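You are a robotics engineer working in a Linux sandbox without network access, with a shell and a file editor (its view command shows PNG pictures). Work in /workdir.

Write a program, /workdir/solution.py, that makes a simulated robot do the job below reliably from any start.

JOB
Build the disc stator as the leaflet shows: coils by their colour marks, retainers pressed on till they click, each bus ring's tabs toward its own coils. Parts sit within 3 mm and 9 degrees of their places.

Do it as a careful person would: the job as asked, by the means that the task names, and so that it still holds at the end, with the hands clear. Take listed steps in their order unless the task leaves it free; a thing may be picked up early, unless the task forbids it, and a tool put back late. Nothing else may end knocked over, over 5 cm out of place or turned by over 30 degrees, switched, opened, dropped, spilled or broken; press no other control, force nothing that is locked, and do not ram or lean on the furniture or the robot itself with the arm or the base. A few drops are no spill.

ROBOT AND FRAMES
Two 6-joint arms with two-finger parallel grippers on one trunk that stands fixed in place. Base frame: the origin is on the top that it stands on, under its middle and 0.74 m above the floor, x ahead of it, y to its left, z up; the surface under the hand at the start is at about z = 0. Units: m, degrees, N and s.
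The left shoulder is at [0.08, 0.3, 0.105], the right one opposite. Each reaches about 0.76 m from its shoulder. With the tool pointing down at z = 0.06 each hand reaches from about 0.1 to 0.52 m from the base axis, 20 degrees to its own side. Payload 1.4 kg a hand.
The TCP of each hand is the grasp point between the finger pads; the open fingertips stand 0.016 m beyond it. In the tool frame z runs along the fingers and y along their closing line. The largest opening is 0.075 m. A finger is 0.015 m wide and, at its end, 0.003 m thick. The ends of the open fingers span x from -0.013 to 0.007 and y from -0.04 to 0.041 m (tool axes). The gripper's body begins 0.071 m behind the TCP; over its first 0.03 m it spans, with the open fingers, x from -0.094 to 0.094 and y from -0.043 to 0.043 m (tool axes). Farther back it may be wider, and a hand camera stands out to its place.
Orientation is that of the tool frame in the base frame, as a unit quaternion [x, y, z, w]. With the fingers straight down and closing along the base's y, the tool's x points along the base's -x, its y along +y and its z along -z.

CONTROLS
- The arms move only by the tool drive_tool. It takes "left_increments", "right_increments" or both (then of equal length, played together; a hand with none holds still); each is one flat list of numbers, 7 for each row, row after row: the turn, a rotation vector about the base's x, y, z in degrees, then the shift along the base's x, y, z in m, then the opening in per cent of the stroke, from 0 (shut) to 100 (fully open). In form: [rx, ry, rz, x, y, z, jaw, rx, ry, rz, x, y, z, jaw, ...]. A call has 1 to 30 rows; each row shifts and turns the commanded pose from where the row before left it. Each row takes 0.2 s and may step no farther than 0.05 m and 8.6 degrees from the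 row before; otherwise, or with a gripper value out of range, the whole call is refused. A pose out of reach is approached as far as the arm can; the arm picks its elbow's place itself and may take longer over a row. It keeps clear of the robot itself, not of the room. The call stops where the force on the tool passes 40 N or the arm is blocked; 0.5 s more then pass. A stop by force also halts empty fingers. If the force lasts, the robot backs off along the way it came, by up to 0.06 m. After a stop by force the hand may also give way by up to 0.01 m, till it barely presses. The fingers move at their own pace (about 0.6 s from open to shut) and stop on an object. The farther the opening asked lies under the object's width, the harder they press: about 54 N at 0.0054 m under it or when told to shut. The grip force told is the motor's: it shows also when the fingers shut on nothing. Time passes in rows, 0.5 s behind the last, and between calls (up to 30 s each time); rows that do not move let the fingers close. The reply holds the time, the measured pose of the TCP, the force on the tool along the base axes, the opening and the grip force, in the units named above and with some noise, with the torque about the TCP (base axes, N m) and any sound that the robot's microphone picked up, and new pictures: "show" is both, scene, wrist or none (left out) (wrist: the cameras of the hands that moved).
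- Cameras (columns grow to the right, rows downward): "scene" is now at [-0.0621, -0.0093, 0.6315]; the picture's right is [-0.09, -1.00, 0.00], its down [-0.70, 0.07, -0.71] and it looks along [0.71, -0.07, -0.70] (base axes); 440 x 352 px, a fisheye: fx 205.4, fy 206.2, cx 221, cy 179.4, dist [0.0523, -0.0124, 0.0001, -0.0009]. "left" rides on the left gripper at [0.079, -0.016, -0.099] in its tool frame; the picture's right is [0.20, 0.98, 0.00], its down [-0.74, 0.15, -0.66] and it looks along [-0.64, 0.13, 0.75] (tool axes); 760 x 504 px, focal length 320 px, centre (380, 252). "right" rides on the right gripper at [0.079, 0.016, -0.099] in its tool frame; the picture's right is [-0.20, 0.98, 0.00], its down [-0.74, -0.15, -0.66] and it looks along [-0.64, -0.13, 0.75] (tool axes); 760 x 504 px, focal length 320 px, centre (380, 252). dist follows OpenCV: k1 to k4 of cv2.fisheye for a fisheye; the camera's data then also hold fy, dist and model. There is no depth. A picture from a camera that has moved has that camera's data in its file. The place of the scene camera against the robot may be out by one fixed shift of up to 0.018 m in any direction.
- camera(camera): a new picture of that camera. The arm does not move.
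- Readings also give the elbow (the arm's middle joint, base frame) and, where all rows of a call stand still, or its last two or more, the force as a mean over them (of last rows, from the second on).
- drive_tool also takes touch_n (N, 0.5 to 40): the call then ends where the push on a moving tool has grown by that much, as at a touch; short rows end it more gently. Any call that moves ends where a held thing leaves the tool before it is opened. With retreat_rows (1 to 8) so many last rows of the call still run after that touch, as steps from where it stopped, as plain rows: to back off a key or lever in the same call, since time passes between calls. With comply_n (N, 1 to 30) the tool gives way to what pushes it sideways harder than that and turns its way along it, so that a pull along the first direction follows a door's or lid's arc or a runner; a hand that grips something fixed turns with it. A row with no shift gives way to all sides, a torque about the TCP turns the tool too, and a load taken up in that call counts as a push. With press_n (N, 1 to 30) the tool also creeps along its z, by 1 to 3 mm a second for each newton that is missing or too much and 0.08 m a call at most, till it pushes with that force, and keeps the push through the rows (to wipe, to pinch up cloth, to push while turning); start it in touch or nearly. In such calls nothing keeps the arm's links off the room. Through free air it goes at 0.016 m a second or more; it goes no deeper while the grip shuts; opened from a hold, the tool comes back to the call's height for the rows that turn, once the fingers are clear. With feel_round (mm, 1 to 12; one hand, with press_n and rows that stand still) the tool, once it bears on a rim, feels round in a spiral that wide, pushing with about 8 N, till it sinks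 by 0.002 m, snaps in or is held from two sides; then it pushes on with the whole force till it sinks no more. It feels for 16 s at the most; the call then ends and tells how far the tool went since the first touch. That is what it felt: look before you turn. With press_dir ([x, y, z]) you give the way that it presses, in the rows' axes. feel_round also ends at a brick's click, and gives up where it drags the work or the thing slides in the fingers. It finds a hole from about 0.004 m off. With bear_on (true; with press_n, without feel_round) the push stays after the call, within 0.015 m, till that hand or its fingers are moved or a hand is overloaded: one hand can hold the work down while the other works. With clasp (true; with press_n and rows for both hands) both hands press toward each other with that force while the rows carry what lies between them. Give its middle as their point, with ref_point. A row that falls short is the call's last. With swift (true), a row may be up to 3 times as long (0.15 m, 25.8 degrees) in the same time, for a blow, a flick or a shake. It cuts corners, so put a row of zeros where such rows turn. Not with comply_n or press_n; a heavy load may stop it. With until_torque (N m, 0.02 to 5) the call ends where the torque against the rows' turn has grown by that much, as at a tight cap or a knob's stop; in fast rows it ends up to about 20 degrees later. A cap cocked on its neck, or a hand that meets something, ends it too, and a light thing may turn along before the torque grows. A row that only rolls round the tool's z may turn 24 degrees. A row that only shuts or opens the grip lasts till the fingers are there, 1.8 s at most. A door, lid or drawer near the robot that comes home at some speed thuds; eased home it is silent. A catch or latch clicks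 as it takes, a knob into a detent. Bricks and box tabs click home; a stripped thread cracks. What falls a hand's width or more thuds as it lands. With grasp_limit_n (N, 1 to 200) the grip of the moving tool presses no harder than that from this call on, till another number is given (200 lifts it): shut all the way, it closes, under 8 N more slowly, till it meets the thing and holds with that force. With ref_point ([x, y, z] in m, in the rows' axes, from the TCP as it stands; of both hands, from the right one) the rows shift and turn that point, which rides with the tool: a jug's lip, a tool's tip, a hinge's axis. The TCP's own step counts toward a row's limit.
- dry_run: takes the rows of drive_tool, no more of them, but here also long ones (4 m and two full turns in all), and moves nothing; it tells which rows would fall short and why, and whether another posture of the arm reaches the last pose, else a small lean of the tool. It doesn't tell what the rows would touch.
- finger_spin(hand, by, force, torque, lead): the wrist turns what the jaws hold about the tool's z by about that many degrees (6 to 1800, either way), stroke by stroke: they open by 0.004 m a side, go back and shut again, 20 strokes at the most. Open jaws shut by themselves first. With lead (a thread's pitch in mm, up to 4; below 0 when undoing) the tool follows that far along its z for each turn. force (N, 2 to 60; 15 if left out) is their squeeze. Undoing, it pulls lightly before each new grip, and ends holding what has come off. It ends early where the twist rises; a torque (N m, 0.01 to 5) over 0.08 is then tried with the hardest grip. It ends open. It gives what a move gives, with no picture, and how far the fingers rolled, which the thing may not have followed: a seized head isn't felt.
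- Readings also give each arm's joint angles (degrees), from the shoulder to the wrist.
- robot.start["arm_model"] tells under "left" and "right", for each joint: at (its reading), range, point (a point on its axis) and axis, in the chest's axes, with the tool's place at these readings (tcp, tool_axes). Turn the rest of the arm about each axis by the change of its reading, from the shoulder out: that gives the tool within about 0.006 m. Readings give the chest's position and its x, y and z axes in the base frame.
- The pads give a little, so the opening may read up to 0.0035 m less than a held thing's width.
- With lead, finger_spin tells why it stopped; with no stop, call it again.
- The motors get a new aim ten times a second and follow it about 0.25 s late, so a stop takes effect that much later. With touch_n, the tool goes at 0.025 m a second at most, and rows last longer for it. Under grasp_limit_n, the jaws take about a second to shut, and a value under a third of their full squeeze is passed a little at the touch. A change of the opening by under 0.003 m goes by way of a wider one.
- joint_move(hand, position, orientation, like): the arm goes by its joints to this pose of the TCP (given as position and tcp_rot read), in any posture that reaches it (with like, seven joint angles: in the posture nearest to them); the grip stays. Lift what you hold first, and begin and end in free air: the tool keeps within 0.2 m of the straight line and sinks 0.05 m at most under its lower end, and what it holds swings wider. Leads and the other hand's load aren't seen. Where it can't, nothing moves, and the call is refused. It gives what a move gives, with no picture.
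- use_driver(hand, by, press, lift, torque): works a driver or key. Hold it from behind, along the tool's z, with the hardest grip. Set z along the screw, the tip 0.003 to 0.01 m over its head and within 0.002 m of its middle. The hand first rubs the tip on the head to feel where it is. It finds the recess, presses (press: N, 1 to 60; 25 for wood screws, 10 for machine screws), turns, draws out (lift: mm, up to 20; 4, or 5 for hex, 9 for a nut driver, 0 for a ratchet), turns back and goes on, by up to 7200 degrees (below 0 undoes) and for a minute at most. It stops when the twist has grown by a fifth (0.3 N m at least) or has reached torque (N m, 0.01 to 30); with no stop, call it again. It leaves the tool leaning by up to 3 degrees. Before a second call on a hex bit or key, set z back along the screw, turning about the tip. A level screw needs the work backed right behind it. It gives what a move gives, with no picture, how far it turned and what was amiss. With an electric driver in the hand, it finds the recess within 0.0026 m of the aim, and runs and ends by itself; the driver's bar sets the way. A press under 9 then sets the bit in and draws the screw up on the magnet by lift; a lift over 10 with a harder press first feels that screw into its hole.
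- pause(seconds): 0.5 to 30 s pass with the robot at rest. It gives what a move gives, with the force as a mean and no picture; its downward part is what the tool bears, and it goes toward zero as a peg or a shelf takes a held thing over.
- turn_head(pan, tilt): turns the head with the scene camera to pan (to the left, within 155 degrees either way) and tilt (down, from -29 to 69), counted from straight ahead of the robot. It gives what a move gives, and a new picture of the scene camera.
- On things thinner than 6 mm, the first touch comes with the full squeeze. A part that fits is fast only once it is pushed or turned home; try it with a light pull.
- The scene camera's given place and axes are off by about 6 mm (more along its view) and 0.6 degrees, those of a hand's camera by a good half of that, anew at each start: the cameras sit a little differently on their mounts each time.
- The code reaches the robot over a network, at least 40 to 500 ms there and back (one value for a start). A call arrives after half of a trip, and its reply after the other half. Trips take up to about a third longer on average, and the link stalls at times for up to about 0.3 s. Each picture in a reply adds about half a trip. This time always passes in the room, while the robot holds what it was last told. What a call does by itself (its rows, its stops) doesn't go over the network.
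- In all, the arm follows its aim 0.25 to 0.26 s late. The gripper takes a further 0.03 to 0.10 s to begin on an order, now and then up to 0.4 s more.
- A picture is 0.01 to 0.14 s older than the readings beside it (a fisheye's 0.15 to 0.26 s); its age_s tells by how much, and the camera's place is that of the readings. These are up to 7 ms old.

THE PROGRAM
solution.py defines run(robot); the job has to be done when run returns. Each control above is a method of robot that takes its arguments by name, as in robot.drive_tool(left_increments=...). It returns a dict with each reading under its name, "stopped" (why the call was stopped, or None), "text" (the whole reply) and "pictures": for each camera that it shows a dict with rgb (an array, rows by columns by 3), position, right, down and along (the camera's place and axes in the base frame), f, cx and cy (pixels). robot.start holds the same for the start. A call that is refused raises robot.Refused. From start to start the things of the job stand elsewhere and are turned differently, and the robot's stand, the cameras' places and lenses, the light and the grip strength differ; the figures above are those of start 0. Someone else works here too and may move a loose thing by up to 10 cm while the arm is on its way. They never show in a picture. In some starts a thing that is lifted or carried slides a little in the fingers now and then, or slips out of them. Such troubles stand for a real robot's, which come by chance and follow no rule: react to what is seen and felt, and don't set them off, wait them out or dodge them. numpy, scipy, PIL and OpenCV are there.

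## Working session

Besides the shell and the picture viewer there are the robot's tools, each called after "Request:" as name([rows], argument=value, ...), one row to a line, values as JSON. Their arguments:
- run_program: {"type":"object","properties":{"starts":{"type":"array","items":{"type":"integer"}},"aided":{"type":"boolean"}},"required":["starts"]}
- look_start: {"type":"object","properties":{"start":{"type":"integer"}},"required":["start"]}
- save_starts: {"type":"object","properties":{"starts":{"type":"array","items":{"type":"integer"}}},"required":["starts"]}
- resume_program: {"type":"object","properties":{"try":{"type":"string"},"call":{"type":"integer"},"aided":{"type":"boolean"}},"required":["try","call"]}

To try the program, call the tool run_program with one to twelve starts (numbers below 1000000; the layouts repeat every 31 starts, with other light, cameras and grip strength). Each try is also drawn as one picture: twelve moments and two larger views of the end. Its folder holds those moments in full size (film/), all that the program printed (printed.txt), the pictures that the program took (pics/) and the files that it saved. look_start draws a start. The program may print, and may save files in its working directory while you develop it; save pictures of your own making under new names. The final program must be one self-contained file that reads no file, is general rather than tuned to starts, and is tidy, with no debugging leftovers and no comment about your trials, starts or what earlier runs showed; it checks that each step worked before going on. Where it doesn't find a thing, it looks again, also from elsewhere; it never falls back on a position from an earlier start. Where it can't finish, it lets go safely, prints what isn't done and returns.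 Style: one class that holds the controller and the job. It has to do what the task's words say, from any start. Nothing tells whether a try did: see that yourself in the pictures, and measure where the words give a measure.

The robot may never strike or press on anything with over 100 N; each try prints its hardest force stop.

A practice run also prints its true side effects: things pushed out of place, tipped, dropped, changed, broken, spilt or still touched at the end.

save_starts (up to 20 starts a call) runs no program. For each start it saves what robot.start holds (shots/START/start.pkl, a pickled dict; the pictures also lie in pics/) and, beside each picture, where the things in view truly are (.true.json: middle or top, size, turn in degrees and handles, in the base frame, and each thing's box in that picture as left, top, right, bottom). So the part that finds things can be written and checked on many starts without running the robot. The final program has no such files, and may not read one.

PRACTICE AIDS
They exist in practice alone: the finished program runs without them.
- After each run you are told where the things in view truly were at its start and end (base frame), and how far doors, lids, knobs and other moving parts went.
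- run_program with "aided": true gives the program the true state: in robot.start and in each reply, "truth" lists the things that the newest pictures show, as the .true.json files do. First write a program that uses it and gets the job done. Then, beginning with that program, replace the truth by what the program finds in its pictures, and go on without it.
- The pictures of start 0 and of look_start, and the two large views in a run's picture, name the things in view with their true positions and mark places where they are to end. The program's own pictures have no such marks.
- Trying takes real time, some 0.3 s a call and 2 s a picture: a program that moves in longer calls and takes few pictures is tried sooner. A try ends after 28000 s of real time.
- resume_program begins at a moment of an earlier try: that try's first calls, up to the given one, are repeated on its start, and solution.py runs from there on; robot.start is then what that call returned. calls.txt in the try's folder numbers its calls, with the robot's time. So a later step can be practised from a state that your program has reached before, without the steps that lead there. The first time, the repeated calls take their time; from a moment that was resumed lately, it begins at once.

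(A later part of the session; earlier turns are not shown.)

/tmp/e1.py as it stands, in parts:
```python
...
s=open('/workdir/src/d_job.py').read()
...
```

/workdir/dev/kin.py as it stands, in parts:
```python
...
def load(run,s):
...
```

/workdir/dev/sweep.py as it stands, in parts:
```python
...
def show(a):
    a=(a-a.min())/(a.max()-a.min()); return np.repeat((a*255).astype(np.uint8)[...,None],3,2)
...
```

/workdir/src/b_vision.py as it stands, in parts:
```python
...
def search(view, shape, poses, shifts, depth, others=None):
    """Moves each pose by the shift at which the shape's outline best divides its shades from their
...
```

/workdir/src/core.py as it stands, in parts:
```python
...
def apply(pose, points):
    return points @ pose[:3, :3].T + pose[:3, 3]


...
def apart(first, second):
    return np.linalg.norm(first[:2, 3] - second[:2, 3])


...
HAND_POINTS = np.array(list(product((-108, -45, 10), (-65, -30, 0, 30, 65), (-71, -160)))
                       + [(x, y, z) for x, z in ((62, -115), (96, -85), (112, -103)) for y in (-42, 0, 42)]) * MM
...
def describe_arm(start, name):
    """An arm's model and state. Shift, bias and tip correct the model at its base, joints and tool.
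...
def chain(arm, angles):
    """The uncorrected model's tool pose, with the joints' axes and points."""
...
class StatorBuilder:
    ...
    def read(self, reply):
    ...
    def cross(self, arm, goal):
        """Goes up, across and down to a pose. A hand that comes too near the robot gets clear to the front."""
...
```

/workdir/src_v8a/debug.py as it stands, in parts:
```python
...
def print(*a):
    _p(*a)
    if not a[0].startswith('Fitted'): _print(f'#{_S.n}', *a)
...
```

```bash
cd /workdir; sed -n '165,176p' runs/040_start3/dbg.txt | cut -c1-330; echo; sed -n '394,404p' runs/040_start11/dbg.txt | cut -c1-330; echo; sed -n '372,384p' runs/040_start12/dbg.txt | cut -c1-330; echo; grep -n "45\b.*N\|40 N\|passed" runs/040_start2/dbg.txt | cut -c1-300 | head
```

```text
  #250 {'touch_n': 6} F [0.1, -0.7, 0.3] z 0.0376 w 0.0325 stopped in row 12 (left hand): TOUCH
  #251 held [ 0.03 -0.15 -0.05 -0.27 -0.15  0.06] 0.92 71 w 0.0325 
     #251 yoke [323.7 129.   -0.3  89.8   0. ] 0.99 225/1.00 227 ERR [-0.17  0.29  0.06 -0.41  0.09  0.37]  cpu 0.0
  #254 CHECK 0.06 0.85 82 [-0.17  0.26  0.06 -0.29  0.31  0.37] 
Fitted a red coil.
#256 DRY ody; short by 0.036 m and 0.0 degrees; no clear posture reaches the last pose from here; it does with the tool turned by [-18.0, 18.0, -16.0] degrees about the base axes)
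#256 t=500.8 choose left red coil [141.2 375.6  14.4  44.1   0.7] pitch -30 w 0.033 cost 26.9 cpu 0.1
  #257 {} F [-1.4, 0.9, 0.3] z 0.0814 w 0.075 stops so far: 1 | stopped in row 14 (left hand): the arm was blocked (arm near the robot's body); the commanded pose is now the measured one
Planning afresh for a red coil: the arm was held up on its way.
#259 DRY 's body; short by 0.005 m and 0.0 degrees; no clear posture reaches the last pose from here; it does with the tool turned by [-9.0, 9.0, 8.0] degrees about the base axes)
#260 DRY : row 16, 17, 18, 19, 20, 21, 22, 23, 24 (row 16: the arm would meet the robot's body; short by 0.008 m and 0.0 degrees; no clear posture reaches the last pose from here)
#262 DRY : row 17, 18, 19, 20, 21, 22, 23, 24, 25 (row 17: the arm would meet the robot's body; short by 0.008 m and 0.0 degrees; no clear posture reaches the last pose from here)

  #597 CHECK 1.12 0.91 71 [-0.17  0.2   1.12 -0.45 -0.59 -0.01] clicked
Fitted a retainer.
#598 DRY right hand would fall short: row 17, 21 (row 17: the arm would meet the robot's body; short by 0.011 m and 0.0 degrees; another posture of the arm reaches the last pose)
#601 DRY left hand would fall short: row 15 (row 15: the arm would meet the robot's body; short by 0.012 m and 0.0 degrees; another posture of the arm reaches the last pose)
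#602 DRY left hand would fall short: row 14 (row 14: the arm would meet the robot's body; short by 0.012 m and 0.0 degrees; another posture of the arm reaches the last pose)
#603 t=879.1 choose left retainer [163.3 264.7   6.1  -3.3   1.6] pitch -31 w 0.028 cost 22.0 cpu 1.2
  #604 {} F [-1.0, -0.5, -0.1] z 0.0727 w 0.0752 stops so far: 1 | stopped in row 11 (left hand): the arm was blocked (arm near the robot's body); the commanded pose is now the measured one
Planning afresh for a retainer: the arm was held up on its way.
#607 DRY s body; short by 0.003 m and 0.0 degrees; no clear posture reaches the last pose from here; it does with the tool turned by [-1.0, 14.0, 4.0] degrees about the base axes)
#608 DRY ht hand would fall short: row 14, 16, 17 (row 14: the arm would meet the robot's body; short by 0.006 m and 0.0 degrees; another posture of the arm reaches the last pose)
#610 DRY right hand would fall short: row 21 (row 21: the arm would meet the robot's body; short by 0.01 m and 0.0 degrees; another posture of the arm reaches the last pose)

  #542 {'touch_n': 6} F [0.2, -3.7, -1.6] z 0.0548 w 0.0268 heard: snap | stopped in row 7 (right hand): TOUCH
  #545 CHECK 0.22 0.93 91 [ 0.04 -0.3   0.22 -0.02 -0.09 -0.03] clicked
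  #545 press home
    #548 {'touch_n': 8} F [-1.3, -2.3, -0.1] z 0.0667 w 0.0001 stopped in row 7 (right hand): TOUCH
  #551 CHECK 0.12 0.97 95 [ 0.08 -0.16  0.12  0.19 -0.12 -0.02] clicked
Fitted a retainer.
#552 DRY s body; short by 0.009 m and 0.0 degrees; no clear posture reaches the last pose from here; it does with the tool turned by [-13.0, 7.0, 0.0] degrees about the base axes)
#555 DRY  body; short by 0.011 m and 0.0 degrees; no clear posture reaches the last pose from here; it does with the tool turned by [-7.0, 13.0, -4.0] degrees about the base axes)
#556 t=867.5 choose left retainer [135.3 380.9   4.   -1.2   1.6] pitch -16 w 0.028 cost 7.2 cpu 1.2
  #557 {} F [-0.5, -0.2, -0.9] z 0.0706 w 0.0745 stops so far: 1 | stopped in row 16 (left hand): the arm was blocked (arm near the robot's body); the commanded pose is now the measured one
Planning afresh for a retainer: the arm was held up on its way.
#560 DRY s body; short by 0.006 m and 0.0 degrees; no clear posture reaches the last pose from here; it does with the tool turned by [-5.0, 14.0, 0.0] degrees about the base axes)
#561 DRY right hand would fall short: row 13, 16 (row 13: the arm would meet the robot's body; short by 0.006 m and 0.0 degrees; another posture of the arm reaches the last pose)

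19:  #45 look [463.8 259.2  12.    0.    0. ] 0 None
295:  #441 {} F [6.6, -8.5, 15.3] z 0.0832 w 0.0701 stops so far: 1, the hardest at 45 N | stopped in row 4 (left hand): the force on the tool passed its limit at 45 N (the readings are from after the stop) (hand on the robot's body); the commanded pose is now the measured one
296:  #442 {'touch_n': 10} F [5.7, -7.0, 13.2] z 0.0844 w 0.0701 left hand out of reach, approached as far as the arm can: row 2 (row 2: the arm would meet the robot's body; short by 0.005 m and 0.0 degrees) | stops so far: 1, the hardest at 45 N | stopped in row 3 (left hand): the force on the
311:  #459 {'touch_n': 4} F [-0.3, 0.6, -1.0] z 0.041 w 0.0 stops so far: 1, the hardest at 45 N | stopped in row 25 (left hand): TOUCH
312:  #460 {'press_n': 3, 'press_dir': [0, 0, -1]} F [-2.0, 1.5, 3.2] z 0.0425 w 0.0 stops so far: 1, the hardest at 45 N
325:  #479 {'touch_n': 6} F [-0.3, 1.1, -0.8] z 0.0475 w 0.0322 stops so far: 1, the hardest at 45 N | stopped in row 12 (left hand): TOUCH
348:  #509 {'touch_n': 6} F [-0.7, 0.6, -0.7] z 0.0565 w 0.0264 heard: snap | stops so far: 1, the hardest at 45 N | stopped in row 7 (left hand): TOUCH
351:    #515 {'touch_n': 8} F [-0.9, 0.6, -0.2] z 0.0642 w 0.0 stops so far: 1, the hardest at 45 N | stopped in row 8 (left hand): TOUCH
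372:  #543 {'touch_n': 6} F [2.1, 2.5, 1.0] z 0.056 w 0.0268 heard: snap | stops so far: 1, the hardest at 45 N | stopped in row 7 (right hand): TOUCH
375:    #549 {'touch_n': 8} F [-0.9, -2.1, -0.7] z 0.0652 w 0.0 stops so far: 1, the hardest at 45 N | stopped in row 7 (right hand): TOUCH
```

```bash
cd /workdir; sed -n '284,304p' runs/040_start2/dbg.txt | cut -c1-520; grep -n "^441\b\|^ *441\b" runs/040_start2/calls.txt | cut -c1-600
```

```text
  #430 held [-0.01  0.    0.03 -0.32 -0.11  0.09] 0.83 65 w 0.0324 
     #430 yoke [330.3  79.9   0.8  89.5   0.3] 0.89 385/0.99 173 ERR [ 1.09 -0.98 35.17 -0.78 -0.01 -0.35]  cpu 0.0
  #432 held [-0.03 -0.11  0.1  -0.28 -0.12  0.16] 0.88 69 w 0.0324 
     #432 yoke [330.7  80.3   0.8  89.7   0.3] 0.86 364/0.99 166 ERR [ 0.67 -0.05 25.25 -0.49 -0.2  -0.04]  cpu 0.0
  #433 {'touch_n': 6} F [-0.8, 0.9, -1.0] z 0.0442 w 0.0324 stopped in row 12 (left hand): TOUCH
  #434 held [ 0.16  0.12  0.23 -0.16  0.27 -0.3 ] 0.79 61 w 0.0324 
     #434 yoke [330.8  79.5   0.6  89.6   0.2] 0.77 313/0.98 175 ERR [ 0.76 -0.79  0.23 -0.41  0.15 -0.28]  cpu 0.1
  #437 CHECK -0.16 0.90 82 [ 0.44 -0.68 -0.16 -0.2   0.79 -0.08] 
Fitted a blue coil.
#438 t=635.6 choose left blue coil [122.9 228.7  12.4 -69.1   0.5] pitch -30 w 0.058 cost 29.6 cpu 0.3
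  #440 refind [124.  226.1  14.7 -70.4   0.6] tool [132.9 213.   68.5 110.8 152. ] cpu 0.1
  #441 {} F [6.6, -8.5, 15.3] z 0.0832 w 0.0701 stops so far: 1, the hardest at 45 N | stopped in row 4 (left hand): the force on the tool passed its limit at 45 N (the readings are from after the stop) (hand on the robot's body); the commanded pose is now the measured one
  #442 {'touch_n': 10} F [5.7, -7.0, 13.2] z 0.0844 w 0.0701 left hand out of reach, approached as far as the arm can: row 2 (row 2: the arm would meet the robot's body; short by 0.005 m and 0.0 degrees) | stops so far: 1, the hardest at 45 N | stopped in row 3 (left hand): the force on the
  #443 refind [124.8 223.7  15.  -70.5   0.6] tool [132.2 210.8  70.4 110.5 151.3] cpu 0.1
Planning afresh for a blue coil: the fingers do not get around it.
#445 DRY s body; short by 0.012 m and 0.0 degrees; no clear posture reaches the last pose from here; it does with the tool turned by [-5.0, 14.0, 0.0] degrees about the base axes)
#446 DRY left hand would fall short: row 15, 16 (row 15: the arm would meet the robot's body; short by 0.006 m and 0.0 degrees; another posture of the arm reaches the last pose)
#447 DRY ft hand would fall short: row 20, 21, 22 (row 20: the arm would meet the robot's body; short by 0.038 m and 0.0 degrees; no clear posture reaches the last pose from here)
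#448 DRY left hand would fall short: row 17 (row 17: the arm would meet the robot's body; short by 0.01 m and 0.0 degrees; another posture of the arm reaches the last pose)
#449 DRY left hand would fall short: row 17 (row 17: the arm would meet the robot's body; short by 0.007 m and 0.0 degrees; another posture of the arm reaches the last pose)
#449 NO HOLD
441:441 641.5 s drive_tool
```

```bash
cd /workdir; python3 dev/show.py 040_start2 0 440 443 2>&1 | tail -2
```

```text
440 [('blue coil', 0.94, 83)]
443 [('blue coil', 0.98, 86)]
```

View /workdir/view/a.png

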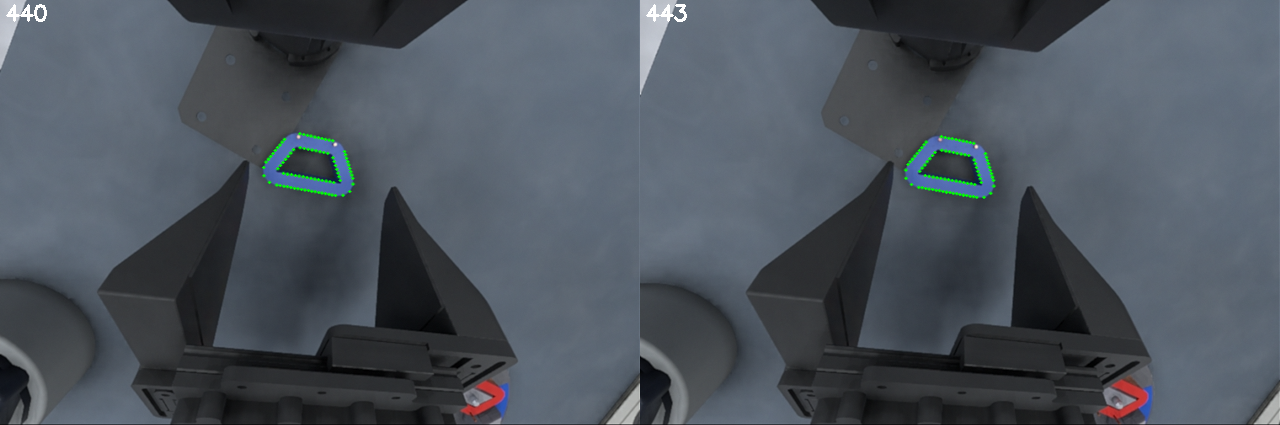

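```bash
cd /workdir; grep -l "on the robot's body" runs/0*/dbg.txt; grep -n "on the robot's body" runs/03[1-9]*/dbg.txt runs/040*/dbg.txt | cut -c1-170; python3 - <<'EOF'
import pickle,glob,numpy as np
np.set_printoptions(suppress=True,precision=4,linewidth=200)
f=sorted(glob.glob('/workdir/shots/*/start.pkl'))[0]; s=pickle.load(open(f,'rb'))
m=s['arm_model']['left']
for k in m: print(k,np.array(m[k]))
print(s['chest position'],s['left_elbow'])
EOF
```

```text
runs/033_start135/dbg.txt
runs/035_start6/dbg.txt
runs/037_start2/dbg.txt
runs/038_start4/dbg.txt
runs/040_start2/dbg.txt
runs/033_start135/dbg.txt:394:  #541 {} F [1.6, 0.8, -0.3] z 0.0685 w 0.0574 stops so far: 3 | stopped in row 3 (right hand): the arm was blocked (hand on the robot's bod
runs/033_start135/dbg.txt:515:  #656 {'touch_n': 12} F [0.7, -1.0, -1.2] z 0.0567 w 0.0576 stops so far: 6 | stopped in row 13 (right hand): the arm was blocked (hand on 
runs/033_start135/dbg.txt:517:  #658 {'touch_n': 12} F [0.0, -1.2, -0.1] z 0.0567 w 0.0576 stops so far: 7 | stopped in row 6 (right hand): the arm was blocked (hand on t
runs/033_start135/dbg.txt:519:  #660 {'touch_n': 12} F [0.4, -0.7, -0.1] z 0.0566 w 0.0577 stops so far: 8 | stopped in row 9 (right hand): the arm was blocked (hand on t
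runs/033_start135/dbg.txt:521:  #662 {'touch_n': 12} F [0.7, -1.6, -0.2] z 0.0566 w 0.0578 stops so far: 9 | stopped in row 6 (right hand): the arm was blocked (hand on t
runs/033_start135/dbg.txt:629:  #763 {} F [0.4, -0.2, 0.0] z 0.068 w 0.0559 stops so far: 11 | stopped in row 3 (right hand): the arm was blocked (hand on the robot's bod
runs/033_start135/dbg.txt:678:  #809 {} F [0.1, 0.1, -0.2] z 0.0687 w 0.0574 stops so far: 13 | stopped in row 2 (right hand): the arm was blocked (hand on the robot's bo
runs/033_start135/dbg.txt:756:  #882 {} F [1.1, 0.3, -0.6] z 0.0709 w 0.0581 stops so far: 15 | stopped in row 3 (right hand): the arm was blocked (hand on the robot's bo
runs/033_start135/dbg.txt:852:  #972 {'touch_n': 12} F [-0.4, -0.1, 0.3] z 0.0722 w 0.0561 stops so far: 16 | stopped in row 1 (left hand): the arm was blocked (hand on t
runs/033_start135/dbg.txt:899:  #1017 {'touch_n': 12} F [0.0, 0.5, 0.1] z 0.0614 w 0.056 stops so far: 18 | stopped in row 5 (right hand): the arm was blocked (hand on th
runs/033_start135/dbg.txt:901:  #1019 {'touch_n': 12} F [0.2, 0.5, 1.2] z 0.0612 w 0.056 stops so far: 19 | stopped in row 4 (right hand): the arm was blocked (hand on th
runs/033_start135/dbg.txt:903:  #1021 {'touch_n': 12} F [0.1, -0.3, 0.2] z 0.061 w 0.0559 stops so far: 20 | stopped in row 5 (right hand): the arm was blocked (hand on t
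runs/033_start135/dbg.txt:974:  #1086 {'touch_n': 10} F [7.2, 4.9, 4.3] z 0.069 w 0.06 stops so far: 22 | stopped in row 3 (right hand): the arm was blocked (hand on the 
runs/033_start135/dbg.txt:976:  #1088 {'touch_n': 12} F [0.2, -1.2, 0.9] z 0.069 w 0.06 stops so far: 23 | stopped in row 8 (right hand): the arm was blocked (hand on the
runs/033_start135/dbg.txt:978:  #1090 {'touch_n': 12} F [0.0, -0.3, -0.4] z 0.0691 w 0.06 stops so far: 24 | stopped in row 7 (right hand): the arm was blocked (hand on t
runs/033_start135/dbg.txt:980:  #1092 {'touch_n': 12} F [0.8, -1.0, -0.7] z 0.0691 w 0.06 stops so far: 25 | stopped in row 7 (right hand): the arm was blocked (hand on t
runs/033_start135/dbg.txt:982:  #1094 {'touch_n': 12} F [0.5, -1.1, -0.9] z 0.0691 w 0.06 stops so far: 26 | stopped in row 8 (right hand): the arm was blocked (hand on t
runs/033_start135/dbg.txt:1188:  #1288 {'touch_n': 12} F [0.5, 0.6, 0.1] z 0.0607 w 0.0573 stops so far: 30 | stopped in row 7 (right hand): the arm was blocked (hand on 
runs/033_start135/dbg.txt:1190:  #1290 {'touch_n': 12} F [-1.0, -1.0, -0.4] z 0.0606 w 0.0575 stops so far: 31 | stopped in row 5 (right hand): the arm was blocked (hand 
runs/033_start135/dbg.txt:1192:  #1292 {'touch_n': 12} F [0.7, -0.4, -0.1] z 0.0606 w 0.0575 stops so far: 32 | stopped in row 6 (right hand): the arm was blocked (hand o
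runs/033_start135/dbg.txt:1194:  #1294 {'touch_n': 12} F [0.2, 0.4, 0.0] z 0.0606 w 0.0575 stops so far: 33 | stopped in row 6 (right hand): the arm was blocked (hand on 
runs/033_start135/dbg.txt:1234:  #1331 {} F [-0.1, -0.8, -0.6] z 0.069 w 0.0565 stops so far: 35 | stopped in row 2 (right hand): the arm was blocked (hand on the robot's
runs/033_start135/dbg.txt:1313:  #1404 {} F [-1.3, -0.1, -0.4] z 0.0694 w 0.0578 stops so far: 37 | stopped in row 2 (right hand): the arm was blocked (hand on the robot'
runs/035_start6/dbg.txt:60:  #106 {} F [2.1, -7.9, 8.2] z 0.0287 w 0.0 stops so far: 1 | stopped in row 1 (left hand): the arm was blocked (hand on the robot's body); the
runs/037_start2/dbg.txt:336:#475 {} F [-2.0, -1.4, 0.8] z 0.1126 w 0.075 the left forearm leant on something, up to 27 N | stops so far: 1 | stopped in row 4 (left hand):
runs/037_start2/dbg.txt:338:#477 {} F [-3.6, 1.7, -0.2] z 0.113 w 0.075 the left forearm leant on something, up to 38 N | hardest press of base, trunk or arm so far: 36 N
runs/037_start2/dbg.txt:343:#481 {} F [-3.2, 0.5, 1.9] z 0.115 w 0.075 the left forearm leant on something, up to 40 N | hardest press of base, trunk or arm so far: 38 N 
runs/037_start2/dbg.txt:345:  #483 {} F [-3.3, 2.2, 0.2] z 0.1153 w 0.075 the left forearm leant on something, up to 41 N | hardest press of base, trunk or arm so far: 40
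runs/037_start2/dbg.txt:350:#487 {} F [-2.3, 1.5, 1.1] z 0.1182 w 0.075 the left forearm leant on something, up to 40 N | hardest press of base, trunk or arm so far: 40 N
runs/038_start4/dbg.txt:449:  #450 {'touch_n': 10} F [0.0, -4.2, 1.7] z 0.0725 w 0.0453 stops so far: 1 | stopped in row 4 (right hand): the force on the tool changed by 
runs/038_start4/dbg.txt:451:  #452 {'touch_n': 12} F [-0.8, -2.4, 1.9] z 0.0729 w 0.0453 stops so far: 1 | stopped in row 22 (right hand): the force on the tool changed b
runs/038_start4/dbg.txt:453:  #454 {'touch_n': 12} F [0.0, -0.1, 1.1] z 0.0727 w 0.0449 stops so far: 1 | stopped in row 20 (right hand): the force on the tool changed by
runs/038_start4/dbg.txt:455:  #456 {'touch_n': 12} F [-0.5, -1.0, 1.5] z 0.0725 w 0.0449 stops so far: 1 | stopped in row 18 (right hand): the force on the tool changed b
runs/038_start4/dbg.txt:457:  #458 {'touch_n': 12} F [0.2, -0.7, 0.9] z 0.0721 w 0.0449 stops so far: 1 | stopped in row 19 (right hand): the force on the tool changed by
runs/038_start4/dbg.txt:471:  #471 {'touch_n': 10} F [2.0, -3.5, 1.7] z 0.0703 w 0.0451 stops so far: 1 | stopped in row 4 (right hand): the force on the tool changed by 
runs/038_start4/dbg.txt:473:  #473 {'touch_n': 12} F [2.2, -1.8, 2.3] z 0.0712 w 0.0449 stops so far: 1 | stopped in row 20 (right hand): the force on the tool changed by
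runs/038_start4/dbg.txt:475:  #475 {'touch_n': 12} F [1.9, -0.9, 1.3] z 0.0706 w 0.0449 stops so far: 1 | stopped in row 15 (right hand): the force on the tool changed by
runs/038_start4/dbg.txt:477:  #477 {'touch_n': 12} F [-0.5, 0.7, 0.9] z 0.0712 w 0.0449 stops so far: 1 | stopped in row 14 (right hand): the force on the tool changed by
runs/038_start4/dbg.txt:479:  #479 {'touch_n': 12} F [0.5, -0.8, 1.1] z 0.0704 w 0.0449 stops so far: 1 | stopped in row 16 (right hand): the force on the tool changed by
runs/038_start4/dbg.txt:492:  #491 {'touch_n': 10} F [-0.3, -1.8, 0.9] z 0.0724 w 0.0451 stops so far: 1 | stopped in row 4 (right hand): the force on the tool changed by
runs/038_start4/dbg.txt:494:  #493 {'touch_n': 12} F [1.9, -1.2, 1.7] z 0.0724 w 0.0451 stops so far: 1 | stopped in row 20 (right hand): the force on the tool changed by
runs/038_start4/dbg.txt:496:  #495 {'touch_n': 12} F [1.3, -0.4, 1.0] z 0.0725 w 0.0451 stops so far: 1 | stopped in row 18 (right hand): the force on the tool changed by
runs/038_start4/dbg.txt:498:  #497 {'touch_n': 12} F [-0.5, -0.5, 1.3] z 0.0721 w 0.0451 stops so far: 1 | stopped in row 17 (right hand): the force on the tool changed b
runs/038_start4/dbg.txt:500:  #499 {'touch_n': 12} F [0.2, -1.7, 0.9] z 0.0715 w 0.0451 stops so far: 1 | stopped in row 18 (right hand): the force on the tool changed by
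runs/038_start4/dbg.txt:513:  #511 {'touch_n': 10} F [2.8, 0.2, 4.3] z 0.0735 w 0.0452 stops so far: 1 | stopped in row 4 (right hand): the force on the tool changed by a
runs/038_start4/dbg.txt:515:  #513 {'touch_n': 12} F [2.3, 0.5, 2.1] z 0.0737 w 0.0452 stops so far: 1 | stopped in row 15 (right hand): the force on the tool changed by 
runs/038_start4/dbg.txt:517:  #515 {'touch_n': 12} F [2.6, -1.8, 3.6] z 0.0738 w 0.0452 stops so far: 1 | stopped in row 14 (right hand): the force on the tool changed by
runs/038_start4/dbg.txt:519:  #517 {'touch_n': 12} F [3.0, -1.1, 3.3] z 0.0736 w 0.0449 stops so far: 1 | stopped in row 14 (right hand): the force on the tool changed by
runs/038_start4/dbg.txt:521:  #519 {'touch_n': 12} F [2.5, -2.5, 2.5] z 0.0737 w 0.0451 stops so far: 1 | stopped in row 15 (right hand): the force on the tool changed by
runs/038_start4/dbg.txt:535:  #532 {'touch_n': 10} F [4.4, -0.2, 3.7] z 0.0701 w 0.0453 stops so far: 1 | stopped in row 4 (right hand): the force on the tool changed by 
runs/038_start4/dbg.txt:537:  #534 {'touch_n': 12} F [3.1, -2.2, 2.2] z 0.0711 w 0.0453 stops so far: 1 | stopped in row 17 (right hand): the force on the tool changed by
runs/038_start4/dbg.txt:539:  #536 {'touch_n': 12} F [4.0, -3.5, 3.6] z 0.0708 w 0.0453 stops so far: 1 | stopped in row 13 (right hand): the force on the tool changed by
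runs/038_start4/dbg.txt:541:  #538 {'touch_n': 12} F [3.4, -2.3, 2.8] z 0.0711 w 0.0453 stops so far: 1 | stopped in row 14 (right hand): the force on the tool changed by
runs/038_start4/dbg.txt:543:  #540 {'touch_n': 12} F [5.0, -2.2, 3.9] z 0.0709 w 0.0453 stops so far: 1 | stopped in row 15 (right hand): the force on the tool changed by
runs/038_start4/dbg.txt:556:  #552 {'touch_n': 10} F [1.6, -0.7, 2.1] z 0.0727 w 0.0451 stops so far: 1 | stopped in row 3 (right hand): the force on the tool changed by 
runs/038_start4/dbg.txt:558:  #554 {'touch_n': 12} F [1.4, -0.7, 1.1] z 0.0723 w 0.0448 stops so far: 1 | stopped in row 18 (right hand): the force on the tool changed by
runs/038_start4/dbg.txt:560:  #556 {'touch_n': 12} F [0.8, -0.6, 1.1] z 0.0723 w 0.0448 stops so far: 1 | stopped in row 18 (right hand): the force on the tool changed by
runs/038_start4/dbg.txt:562:  #558 {'touch_n': 12} F [0.2, -0.5, 1.5] z 0.0717 w 0.0448 stops so far: 1 | stopped in row 18 (right hand): the force on the tool changed by
runs/038_start4/dbg.txt:564:  #560 {'touch_n': 12} F [-0.8, -3.9, 0.0] z 0.071 w 0.0448 stops so far: 1 | stopped in row 18 (right hand): the force on the tool changed by
runs/038_start4/dbg.txt:576:  #571 {'touch_n': 10} F [4.9, -1.5, 4.9] z 0.0728 w 0.045 stops so far: 1 | stopped in row 4 (right hand): the force on the tool changed by a
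runs/038_start4/dbg.txt:580:  #575 {'touch_n': 12} F [2.9, -1.7, 5.1] z 0.0723 w 0.045 stops so far: 1 | stopped in row 8 (right hand): the force on the tool changed by a
runs/038_start4/dbg.txt:584:  #579 {'touch_n': 12} F [4.3, -1.7, 4.3] z 0.0725 w 0.0448 stops so far: 1 | stopped in row 9 (right hand): the force on the tool changed by 
runs/038_start4/dbg.txt:598:  #592 {'touch_n': 10} F [3.5, -3.1, 3.3] z 0.0734 w 0.0449 stops so far: 1 | stopped in row 4 (right hand): the force on the tool changed by 
runs/038_start4/dbg.txt:600:  #594 {'touch_n': 12} F [2.4, -1.6, 2.1] z 0.0743 w 0.0449 stops so far: 1 | stopped in row 19 (right hand): the force on the tool changed by
runs/038_start4/dbg.txt:602:  #596 {'touch_n': 12} F [3.0, -1.1, 2.6] z 0.0735 w 0.0449 stops so far: 1 | stopped in row 14 (right hand): the force on the tool changed by
runs/038_start4/dbg.txt:604:  #598 {'touch_n': 12} F [2.9, -1.1, 2.3] z 0.0733 w 0.0449 stops so far: 1 | stopped in row 16 (right hand): the force on the tool changed by
runs/038_start4/dbg.txt:606:  #600 {'touch_n': 12} F [1.3, -2.1, 3.3] z 0.0732 w 0.0449 stops so far: 1 | stopped in row 16 (right hand): the force on the tool changed by
runs/038_start4/dbg.txt:691:  #668 {'touch_n': 12} F [5.2, -4.4, 5.6] z 0.0727 w 0.045 stops so far: 1 | stopped in row 9 (left hand): the force on the tool changed by as
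runs/038_start4/dbg.txt:705:  #681 {'touch_n': 10} F [0.5, -2.5, 2.0] z 0.071 w 0.045 stops so far: 1 | stopped in row 3 (right hand): the force on the tool changed by as
runs/038_start4/dbg.txt:707:  #683 {'touch_n': 12} F [2.6, -0.7, 2.9] z 0.0709 w 0.045 stops so far: 1 | stopped in row 19 (right hand): the force on the tool changed by 
runs/038_start4/dbg.txt:709:  #685 {'touch_n': 12} F [0.1, -0.9, 1.2] z 0.0711 w 0.045 stops so far: 1 | stopped in row 17 (right hand): the force on the tool changed by 
runs/038_start4/dbg.txt:711:  #687 {'touch_n': 12} F [-0.2, -1.0, 0.6] z 0.0688 w 0.045 stops so far: 1 | stopped in row 18 (right hand): the force on the tool changed by
runs/040_start2/dbg.txt:295:  #441 {} F [6.6, -8.5, 15.3] z 0.0832 w 0.0701 stops so far: 1, the hardest at 45 N | stopped in row 4 (left hand): the force on the tool pas
at [ 0.24 24.89  0.   72.25 82.63 89.74  0.52]
range [[-148.  173.]
 [ -88.  118.]
 [   0.    0.]
 [   2.  175.]
 [ -88.   88.]
 [   2.  178.]
 [-118.  118.]]
point [[ 0.06    0.3    -0.0409]
 [ 0.08    0.2999  0.    ]
 [ 0.08    0.2999  0.    ]
 [ 0.1911  0.2994  0.2395]
 [ 0.4417  0.2984  0.2686]
 [ 0.4815  0.2982  0.1948]
 [ 0.4421  0.2982  0.1593]]
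axis [[ 0.      0.     -1.    ]
 [ 0.0043  1.      0.    ]
 [ 0.      0.      0.    ]
 [ 0.0043  1.      0.    ]
 [ 0.0043  1.      0.    ]
 [ 1.     -0.0043  0.0042]
 [-0.0042  0.0046  1.    ]]
slides [False False False False False False False]
tcp [0.3987 0.2974 0.0282]
tool_axes [[-1.     -0.0048 -0.0041]
 [-0.0048  1.     -0.0046]
 [ 0.0042 -0.0046 -1.    ]]
[0.0001, -0.0001, 0.105] [0.1929, 0.2996, 0.345]
```

```bash
cd /workdir; cat > dev/t_self.py <<'EOF'
import sys,re; A=sys.argv[1:]; sys.argv=['x']
exec(open('/workdir/dev/show.py').read().split("if __name__")[0])
s=pickle.load(open(sorted(glob.glob('/workdir/shots/*/start.pkl'))[0],'rb'))
arms={n:describe_arm(s,n) for n in('left','right')}
rows=[]
for d in sorted(glob.glob('/workdir/runs/03[1-9]_start*')+glob.glob('/workdir/runs/04*_start*')):
    try: L=pickle.load(open(d+'/log.pkl','rb'))
    except: continue
    txt=open(d+'/dbg.txt').read().split('\n')
    hit={int(re.search(r'#(\d+)',l).group(1)) for l in txt if "hand on the robot's body" in l}
    near={int(re.search(r'#(\d+)',l).group(1)) for l in txt if "near the robot's body" in l}
    for e in L:
        arm=arms[e['hand']]
        if apart(e['tool'],arm.base)>0.26 and not (e['n']-1 in hit): continue
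        _,ax,pt=chain(arm,e['angles']); sh,el=pt[1],pt[2]
        u=(el-sh)/np.linalg.norm(el-sh); side=ax[1]; nrm=np.cross(side,u)
        P=apply(e['tool'],HAND_POINTS)-sh; loc=np.c_[P@u,P@nrm,P@side]
        dist=np.hypot(np.minimum(loc[:,0],0),np.hypot(loc[:,1],loc[:,2])); k=dist.argmin()
        B=apply(e['tool'],HAND_POINTS)-arm.base[:3,3]; rb=np.hypot(B[:,0],B[:,1]); kb=rb.argmin()
        rows.append((dist[k],os.path.basename(d),e['n'],e['hand'][0],'HIT' if e['n']-1 in hit else 'near' if e['n']-1 in near else '',(loc[k]*1e3).round(),(HAND_POINTS[k]*1e3),'base r %.0f z %.0f'%(rb[kb]*1e3,B[kb,2]*1e3),np.degrees(e['angles']).round()))
rows.sort(key=lambda r:r[0]); seen={}
for r in rows:
    key=(r[1],r[4],r[3],int(r[0]*200))
    if (r[0]<0.075 or r[4]=='HIT') and key not in seen: seen[key]=1; print('%.0f'%(r[0]*1e3),*r[1:])
EOF
python3 dev/t_self.py | head -90
```

```text
15 038_start1 225 l  [86. 15. -2.] [ 112.   42. -103.] base r 60 z 159 [ 18.  18. 132.  72.  79.  11.]
16 039_start7 745 r  [68. 14.  7.] [ 112.    0. -103.] base r 44 z 170 [-24.   8. 133.  69.  85.   1.]
17 035_start4 549 r  [73. 17. -3.] [ 112.  -42. -103.] base r 55 z 171 [-41.  14. 134.  71.  81.  11.]
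18 040_start11 759 r  [77. 18. -0.] [ 112.   42. -103.] base r 58 z 175 [ 36.  15. 131.  73.  98. -16.]
20 040_start9 311 l  [78. 19.  3.] [ 112.  -42. -103.] base r 51 z 179 [-46.   9. 130.  71.  95. -10.]
20 033_start129 153 l  [85. 20. -5.] [ 112.   42. -103.] base r 61 z 182 [-20.  15. 131.  72.  78.  12.]
21 039_start5 253 l  [85. 20. -6.] [ 112.   42. -103.] base r 61 z 182 [-20.  15. 131.  71.  78.  13.]
21 040_start5 411 l  [85. 20. -6.] [ 112.   42. -103.] base r 60 z 183 [-20.  14. 131.  72.  78.  12.]
21 040_start11 764 r  [109.  21.  -1.] [ 112.   42. -103.] base r 60 z 209 [ 36.  10. 128.  82.  98. -17.]
21 037_start5 143 l  [85. 20. -6.] [ 112.   42. -103.] base r 61 z 182 [-20.  14. 131.  71.  78.  13.]
21 035_start4 554 r  [107.  21.  -1.] [ 112.  -42. -103.] base r 58 z 207 [-40.   9. 130.  81.  81.  11.]
21 040_start3 345 l  [84. 20.  8.] [ 112.   42. -103.] base r 62 z 181 [-19.  15. 130.  74.  82.   9.]
21 038_start5 224 l  [84. 20. -7.] [ 112.   42. -103.] base r 61 z 181 [-20.  14. 131.  71.  78.  13.]
22 038_start2 134 l  [110.  22.   1.] [ 112.    0. -103.] base r 56 z 211 [  2.   8. 125.  85.  90.  -1.]
22 038_start7 151 r  [101.  22.   2.] [ 112.    0. -103.] base r 55 z 203 [-16.   7. 128.  78.  86.  -1.]
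23 040_start7 1026 r  [ 78.  19. -13.] [ 112.  -42. -103.] base r 62 z 174 [-41.  17. 130.  72.  79.   8.]
23 035_start3 524 l  [ 76.  18. -14.] [ 112.    0. -103.] base r 60 z 174 [-20.  16. 133.  72.  86.   3.]
23 033_start135 1093 r HIT [113.  23.  -1.] [ 112.  -42. -103.] base r 70 z 209 [ 49.  14. 126.  83.  81.   8.]
24 039_start4 382 l  [ 82.  16. -17.] [ 112.   42. -103.] base r 57 z 182 [ -4.  13. 133.  74.  76.  15.]
24 038_start3 201 l  [87. 23. -6.] [ 112.  -42. -103.] base r 67 z 181 [ 19.  17. 129.  74.  98. -11.]
24 039_start3 345 l  [119.  24.   0.] [ 112.    0. -103.] base r 64 z 218 [-22.  10. 127.  84.  89.  -1.]
24 039_start2 276 l  [112.  19. -14.] [ 112.  -42. -103.] base r 54 z 214 [  7.   7. 124.  85.  94. -10.]
24 039_start8 646 r  [69. 21. 11.] [ 112.    0. -103.] base r 53 z 170 [-35.   9. 133.  69.  87.   5.]
24 033_start135 1084 r  [113.  24.   1.] [ 112.  -42. -103.] base r 66 z 211 [ 49.  12. 126.  83.  80.   8.]
24 038_start6 610 r  [110.  22.  11.] [ 112.  -42. -103.] base r 60 z 211 [ 40.   9. 129.  77.  79.  10.]
24 040_start9 314 l  [111.  24.   2.] [ 112.  -42. -103.] base r 52 z 214 [-45.   4. 125.  79.  96.  -9.]
24 040_start2 350 l  [ 85.  18. -16.] [ 112.   42. -103.] base r 62 z 183 [-30.  15. 130.  77.  76.  17.]
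24 039_start0 849 r  [66. 21. 13.] [ 112.  -42. -103.] base r 54 z 167 [-53.  10. 133.  67.  80.  18.]
25 039_start5 248 l  [121.  24.  -7.] [ 112.   42. -103.] base r 65 z 220 [-20.  10. 126.  81.  78.  13.]
25 033_start135 1287 r  [107.  25.  -2.] [ 112.  -42. -103.] base r 71 z 202 [ 49.  15. 126.  81.  81.   7.]
25 033_start129 150 l  [123.  24.  -9.] [ 112.   42. -103.] base r 64 z 222 [-19.   9. 126.  81.  78.  14.]
25 040_start9 308 l  [113.  25.   0.] [ 112.  -42. -103.] base r 56 z 215 [-46.   6. 125.  80.  95.  -9.]
25 039_start2 263 l  [ 90.  18. -18.] [ 112.  -42. -103.] base r 55 z 190 [  8.  10. 127.  79.  94.  -8.]
25 033_start135 1022 r HIT [105.  25.  -2.] [ 112.  -42. -103.] base r 70 z 201 [ 49.  14. 126.  81.  81.   7.]
25 038_start5 740 r  [109.  18.  17.] [ 112.  -42. -103.] base r 54 z 211 [ 21.   7. 131.  78.  76.  16.]
25 033_start124 191 l  [84. 25.  7.] [ 112.    0. -103.] base r 54 z 185 [-23.   7. 132.  72.  90.  -5.]
26 037_start5 140 l  [119.  24.  -9.] [ 112.   42. -103.] base r 66 z 218 [-19.  10. 126.  81.  77.  13.]
26 038_start3 204 l  [118.  25.  -6.] [ 112.  -42. -103.] base r 68 z 216 [ 19.  11. 125.  82.  98. -11.]
26 040_start2 353 l  [117.  21. -16.] [ 112.   42. -103.] base r 63 z 217 [-30.  10. 126.  85.  76.  17.]
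26 039_start6 617 r  [81. 26.  1.] [ 112.  -42. -103.] base r 67 z 176 [ 50.  16. 130.  69.  81.   8.]
26 040_start5 719 r  [74. 15. 21.] [ 112.  -42. -103.] base r 57 z 173 [-63.  14. 133.  68.  76.  19.]
26 039_start0 851 r  [66. 22. 14.] [ 112.  -42. -103.] base r 55 z 166 [-52.  11. 132.  67.  80.  19.]
26 040_start2 688 r  [66. 26.  0.] [ 112.  -42. -103.] base r 53 z 169 [ -9.   6. 136.  65.  85.  16.]
26 039_start5 765 r  [ 67.  23. -12.] [ 112.  -42. -103.] base r 56 z 167 [-36.  10. 132.  67.  84.   9.]
26 038_start6 613 r  [79. 24. 10.] [ 112.  -42. -103.] base r 65 z 175 [ 40.  15. 131.  69.  80.  10.]
27 040_start5 408 l  [119.  25. -10.] [ 112.   42. -103.] base r 66 z 218 [-19.  10. 126.  80.  78.  14.]
27 040_start10 591 l  [111.  27.  -1.] [ 112.  -42. -103.] base r 66 z 210 [-14.  10. 128.  78. 100. -11.]
27 039_start8 602 r  [77. 24. 13.] [ 112.   42. -103.] base r 66 z 172 [ 36.  16. 130.  71.  96. -10.]
27 039_start3 351 l  [117.  27.  -2.] [ 112.    0. -103.] base r 68 z 215 [-21.  10. 126.  83.  89.   0.]
27 039_start4 387 l  [115.  21. -17.] [ 112.   42. -103.] base r 59 z 216 [ -5.   8. 129.  82.  76.  15.]
27 035_start3 521 l  [113.  22. -16.] [ 112.    0. -103.] base r 62 z 213 [-20.  10. 129.  82.  86.   4.]
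28 038_start1 643 r  [81. 28. -1.] [ 112.   42. -103.] base r 69 z 176 [-40.  16. 130.  71. 100. -12.]
29 040_start12 739 r  [67. 29.  1.] [ 112.    0. -103.] base r 60 z 166 [-20.  10. 132.  68.  88.  -0.]
29 039_start7 740 r  [105.  24.  16.] [ 112.    0. -103.] base r 58 z 207 [-29.   6. 126.  78.  83.   4.]
29 040_start11 621 l  [ 78.  25. -14.] [ 112.   42. -103.] base r 66 z 174 [ -7.  15. 133.  70.  78.  16.]
29 038_start7 823 r  [87. 29. -1.] [ 112.    0. -103.] base r 72 z 181 [ 31.  16. 129.  74.  89.  -4.]
29 038_start0 881 r  [68. 29.  2.] [ 112.    0. -103.] base r 62 z 167 [ 17.  11. 131.  69.  90.   2.]
30 038_start3 734 r  [77. 28. 11.] [ 112.   42. -103.] base r 68 z 172 [-50.  15. 131.  69.  98.  -8.]
30 039_start0 541 l  [122.  30.   4.] [ 112.   42. -103.] base r 70 z 220 [  7.  10. 126.  82.  81.   9.]
30 040_start10 599 l  [113.  30.  -3.] [ 112.  -42. -103.] base r 70 z 211 [-14.  11. 127.  79. 100. -11.]
30 038_start7 825 r  [82. 30. -1.] [ 112.    0. -103.] base r 74 z 174 [ 31.  18. 129.  73.  89.  -4.]
30 038_start6 320 l  [77. 26. 16.] [ 112.   42. -103.] base r 60 z 177 [ 19.   9. 130.  69.  86.  10.]
30 038_start1 794 r  [74. 19. 24.] [ 112.  -42. -103.] base r 61 z 172 [ 18.  14. 134.  68.  77.  18.]
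31 040_start10 714 r  [112.  29.  -9.] [ 112.    0. -103.] base r 73 z 208 [ -1.  12. 126.  81.  91.  -2.]
31 039_start0 544 l  [89. 30.  5.] [ 112.   42. -103.] base r 73 z 183 [  8.  16. 129.  73.  80.   8.]
31 039_start7 815 l  [78. 23. 20.] [ 112.  -42. -103.] base r 64 z 176 [-20.  13. 134.  66. 104. -17.]
31 040_start2 440 l  [109.  25. -18.] [ 112.  -42. -103.] base r 57 z 211 [ 57.   5. 125.  84.  96. -12.]
31 040_start12 578 l  [ 71.  25. -18.] [ 112.  -42. -103.] base r 61 z 170 [-38.  11. 131.  69.  94.  -7.]
31 039_start7 858 r  [103.  25.  18.] [ 112.    0. -103.] base r 59 z 205 [ 11.   6. 127.  78.  84.   3.]
31 038_start3 731 r  [111.  30.   9.] [ 112.   42. -103.] base r 70 z 209 [-50.  10. 127.  78.  98.  -9.]
31 040_start11 623 l  [ 78.  27. -15.] [ 112.   42. -103.] base r 69 z 173 [ -7.  16. 132.  70.  78.  16.]
31 038_start5 631 r  [107.  29. -12.] [ 112.  -42. -103.] base r 60 z 209 [-20.   5. 126.  77.  84.   9.]
31 039_start5 762 r  [104.  29. -13.] [ 112.  -42. -103.] base r 62 z 205 [-37.   6. 126.  77.  84.   9.]
32 038_start0 959 r  [68. 32. -1.] [ 112.    0. -103.] base r 65 z 165 [-23.  12. 131.  68.  90.   2.]
32 040_start2 683 r  [102.  32.   1.] [ 112.  -42. -103.] base r 53 z 207 [-11.   1. 132.  75.  83.  16.]
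32 040_start12 742 r  [100.  32.   2.] [ 112.    0. -103.] base r 59 z 202 [-19.   4. 128.  77.  88.   0.]
32 033_start124 188 l  [113.  32.   1.] [ 112.    0. -103.] base r 60 z 215 [-24.   4. 127.  80.  88.  -3.]
32 038_start1 163 l  [125.  32.   3.] [ 112.    0. -103.] base r 62 z 227 [ 49.   5. 124.  82.  91.  -1.]
32 039_start3 605 r  [67. 28. 15.] [ 112.    0. -103.] base r 59 z 168 [  1.   7. 134.  66.  89.   6.]
33 038_start4 1070 r  [80. 29. 16.] [ 112.   42. -103.] base r 72 z 173 [-27.  17. 130.  73.  95.  -7.]
33 039_start8 228 l  [90. 33.  0.] [ 112.    0. -103.] base r 75 z 183 [-41.  15. 129.  71.  90.  -4.]
34 039_start6 491 r  [103.  29.  17.] [ 112.    0. -103.] base r 56 z 207 [ 32.   3. 128.  76.  87.   1.]
34 038_start6 185 r  [101.  34.  -1.] [ 112.    0. -103.] base r 65 z 202 [-47.   7. 128.  76.  90.  -5.]
34 033_start135 930 r  [109.  30.  16.] [ 112.    0. -103.] base r 62 z 211 [ 65.   5. 126.  82.  86.   0.]
34 035_start7 127 r  [112.  34.  -0.] [ 112.    0. -103.] base r 81 z 206 [-55.  14. 122.  81.  85.   1.]
35 038_start0 956 r  [106.  35.   0.] [ 112.    0. -103.] base r 69 z 206 [-24.   8. 125.  79.  89.   2.]
35 038_start4 660 l  [112.  33. -13.] [ 112.    0. -103.] base r 63 z 214 [ 43.   5. 126.  82.  87.   2.]
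35 033_start135 933 r  [109.  31.  18.] [ 112.    0. -103.] base r 63 z 210 [ 65.   5. 126.  82.  85.   0.]
35 037_start0 177 l  [90. 35.  6.] [ 112.    0. -103.] base r 79 z 181 [-23.  16. 129.  73.  90.  -4.]
36 038_start6 317 l  [112.  32.  16.] [ 112.   42. -103.] base r 66 z 213 [ 19.   7. 124.  78.  86.  10.]Traceback (most recent call last):
  File "/workdir/dev/t_self.py", line 24, in <module>
    if (r[0]<0.075 or r[4]=='HIT') and key not in seen: seen[key]=1; print('%.0f'%(r[0]*1e3),*r[1:])
                                                                     ~~~~~^^^^^^^^^^^^^^^^^^^^^^^^^^
BrokenPipeError: [Errno 32] Broken pipe
```

```bash
cd /workdir; cat > dev/t_self2.py <<'EOF'
import sys,re; A=sys.argv[1:]; sys.argv=['x']
exec(open('/workdir/dev/show.py').read().split("if __name__")[0])
import matplotlib; matplotlib.use('Agg'); import matplotlib.pyplot as plt
s=pickle.load(open(sorted(glob.glob('/workdir/shots/*/start.pkl'))[0],'rb'))
arms={n:describe_arm(s,n) for n in('left','right')}
rows=[]
for d in sorted(glob.glob('/workdir/runs/03[1-9]_start*')+glob.glob('/workdir/runs/04*_start*')):
    try: L=pickle.load(open(d+'/log.pkl','rb'))
    except: continue
    txt=open(d+'/dbg.txt').read().split('\n')
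    hit={int(re.search(r'#(\d+)',l).group(1)) for l in txt if "hand on the robot's body" in l}
    for e in L:
        arm=arms[e['hand']]; h=e['n']-1 in hit
        if apart(e['tool'],arm.base)>0.2 and not h: continue
        _,ax,pt=chain(arm,e['angles']); sh,el=pt[1],pt[2]
        u=(el-sh)/np.linalg.norm(el-sh); side=ax[1]; nrm=np.cross(side,u)
        P=e['pose'][:3,3]-sh; loc=np.r_[P@u,P@nrm,P@side]
        T=e['tool'][:3,3]-arm.base[:3,3]
        rows.append((os.path.basename(d),e['n'],e['hand'][0],h,(loc*1e3).round(),(T*1e3).round(),np.degrees(e['angles']).round(),e['width']))
seen=set()
for r in rows:
    k=(r[0],r[2],tuple((r[5]/6).round()))
    if r[3] and k not in seen: seen.add(k); print(*r)
print('closest without')
for r in sorted((r for r in rows if not r[3]),key=lambda r:np.hypot(*r[5][:2]))[:25]: print(*r)
EOF
python3 dev/t_self2.py 2>&1 | tail -60
```

```text
Traceback (most recent call last):
  File "/workdir/dev/t_self2.py", line 3, in <module>
    import matplotlib; matplotlib.use('Agg'); import matplotlib.pyplot as plt
    ^^^^^^^^^^^^^^^^^
ModuleNotFoundError: No module named 'matplotlib'
```

```bash
cd /workdir; sed -i '/matplotlib/d' dev/t_self2.py; python3 dev/t_self2.py 2>&1 | tail -60
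```

```text
033_start135 657 r True [91. 62. 53.] [41. 95. 45.] [ 49.  16. 127.  80.  81.   7.] 0.0576
033_start135 973 l True [216. 298.  23.] [  31. -493.   74.] [ 83.  34.  75.  45.  69. -30.] 0.0561
033_start135 1087 r True [102.  61.  53.] [40. 93. 57.] [ 48.  15. 126.  83.  81.   7.] 0.06
038_start4 451 r True [395. 299. 122.] [ 61. 510.  68.] [ 66.  43.  80.  46.  39. 113.] 0.0453
038_start4 455 r True [393. 303. 124.] [ 57. 507.  68.] [ 67.  43.  79.  49.  41. 113.] 0.0449
038_start4 472 r True [399. 298. 123.] [ 64. 510.  65.] [ 66.  44.  79.  48.  40. 113.] 0.0451
038_start4 512 r True [407. 303. 126.] [ 67. 516.  69.] [ 67.  43.  74.  52.  47. 114.] 0.0452
038_start4 533 r True [401. 299. 124.] [ 68. 514.  66.] [ 66.  44.  78.  47.  41. 113.] 0.0453
038_start4 572 r True [424. 303. 127.] [ 70. 520.  70.] [ 69.  45.  66.  61.  57. 114.] 0.045
038_start4 669 l True [ 99.  60. -36.] [ 66. -88.  65.] [ 43.   5. 127.  81.  83.   2.] 0.045
038_start4 684 r True [408. 303. 129.] [ 56. 505.  67.] [ 69.  44.  69.  63.  55. 112.] 0.045
closest without
035_start3 524 l False [ 59.  52. -24.] [81. 16. 23.] [-20.  16. 133.  72.  86.   3.] 0.0398
035_start3 527 l False [ 91.  51. -24.] [82. 16. 61.] [-19.   9. 130.  81.  86.   3.] 0.0266
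035_start3 521 l False [ 93.  53. -26.] [84. 16. 63.] [-20.  10. 129.  82.  86.   4.] 0.0746
039_start3 345 l False [ 99.  54. -12.] [82. 33. 68.] [-22.  10. 127.  84.  89.  -1.] 0.0749
039_start7 745 r False [51. 47. 19.] [ 85. -32.  25.] [-24.   8. 133.  69.  85.   1.] 0.0402
039_start7 748 r False [84. 49. 19.] [ 85. -32.  63.] [-24.   3. 129.  78.  85.   2.] 0.027
039_start7 743 r False [59. 49. 19.] [ 85. -33.  32.] [-25.   8. 132.  71.  85.   1.] 0.0402
038_start1 222 l False [113.  59. -48.] [ 68. -62.  70.] [ 18.  11. 129.  82.  79.  12.] 0.0751
038_start1 225 l False [ 82.  57. -47.] [ 68. -62.  31.] [ 18.  18. 132.  72.  79.  11.] 0.0453
039_start3 348 l False [ 69.  57. -13.] [86. 33. 31.] [-21.  16. 130.  74.  89.  -0.] 0.07
035_start4 549 r False [56. 57. 49.] [ 87. -33.  21.] [-41.  14. 134.  71.  81.  11.] 0.0561
035_start3 119 l False [ 92.  56. -12.] [92. 15. 62.] [-10.  10. 127.  81.  89.  -1.] 0.0744
035_start4 551 r False [56. 59. 49.] [ 88. -33.  20.] [-40.  15. 134.  71.  81.  11.] 0.0561
040_start7 1026 r False [63. 60. 36.] [ 85. -42.  23.] [-41.  17. 130.  72.  79.   8.] 0.0555
039_start3 351 l False [ 97.  58. -13.] [89. 34. 65.] [-21.  10. 126.  83.  89.   0.] 0.056
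038_start3 676 r False [87. 62. 26.] [ 94. -16.  59.] [-18.  10. 128.  79.  87.   5.] 0.0748
038_start1 228 l False [107.  59. -47.] [ 72. -63.  63.] [ 17.  11. 129.  79.  79.  11.] 0.0325
035_start4 554 r False [86. 60. 50.] [ 90. -33.  56.] [-40.   9. 130.  81.  81.  11.] 0.043
038_start7 151 r False [83. 54. 16.] [ 93. -24.  56.] [-16.   7. 128.  78.  86.  -1.] 0.0748
040_start7 1029 r False [94. 60. 36.] [ 86. -43.  61.] [-41.  11. 126.  81.  79.   8.] 0.0424
038_start5 844 r False [98. 58. -5.] [ 70. -66.  62.] [-31.  10. 127.  79.  95.  -7.] 0.075
038_start7 820 r False [95. 59.  7.] [88. 39. 61.] [ 27.  12. 126.  81.  91.  -6.] 0.0749
039_start8 646 r False [55. 50. 24.] [ 82. -51.  24.] [-35.   9. 133.  69.  87.   5.] 0.0557
038_start7 823 r False [70. 61. 14.] [83. 50. 31.] [ 31.  16. 129.  74.  89.  -4.] 0.0394
038_start7 825 r False [65. 62. 14.] [83. 50. 23.] [ 31.  18. 129.  73.  89.  -4.] 0.0394
```

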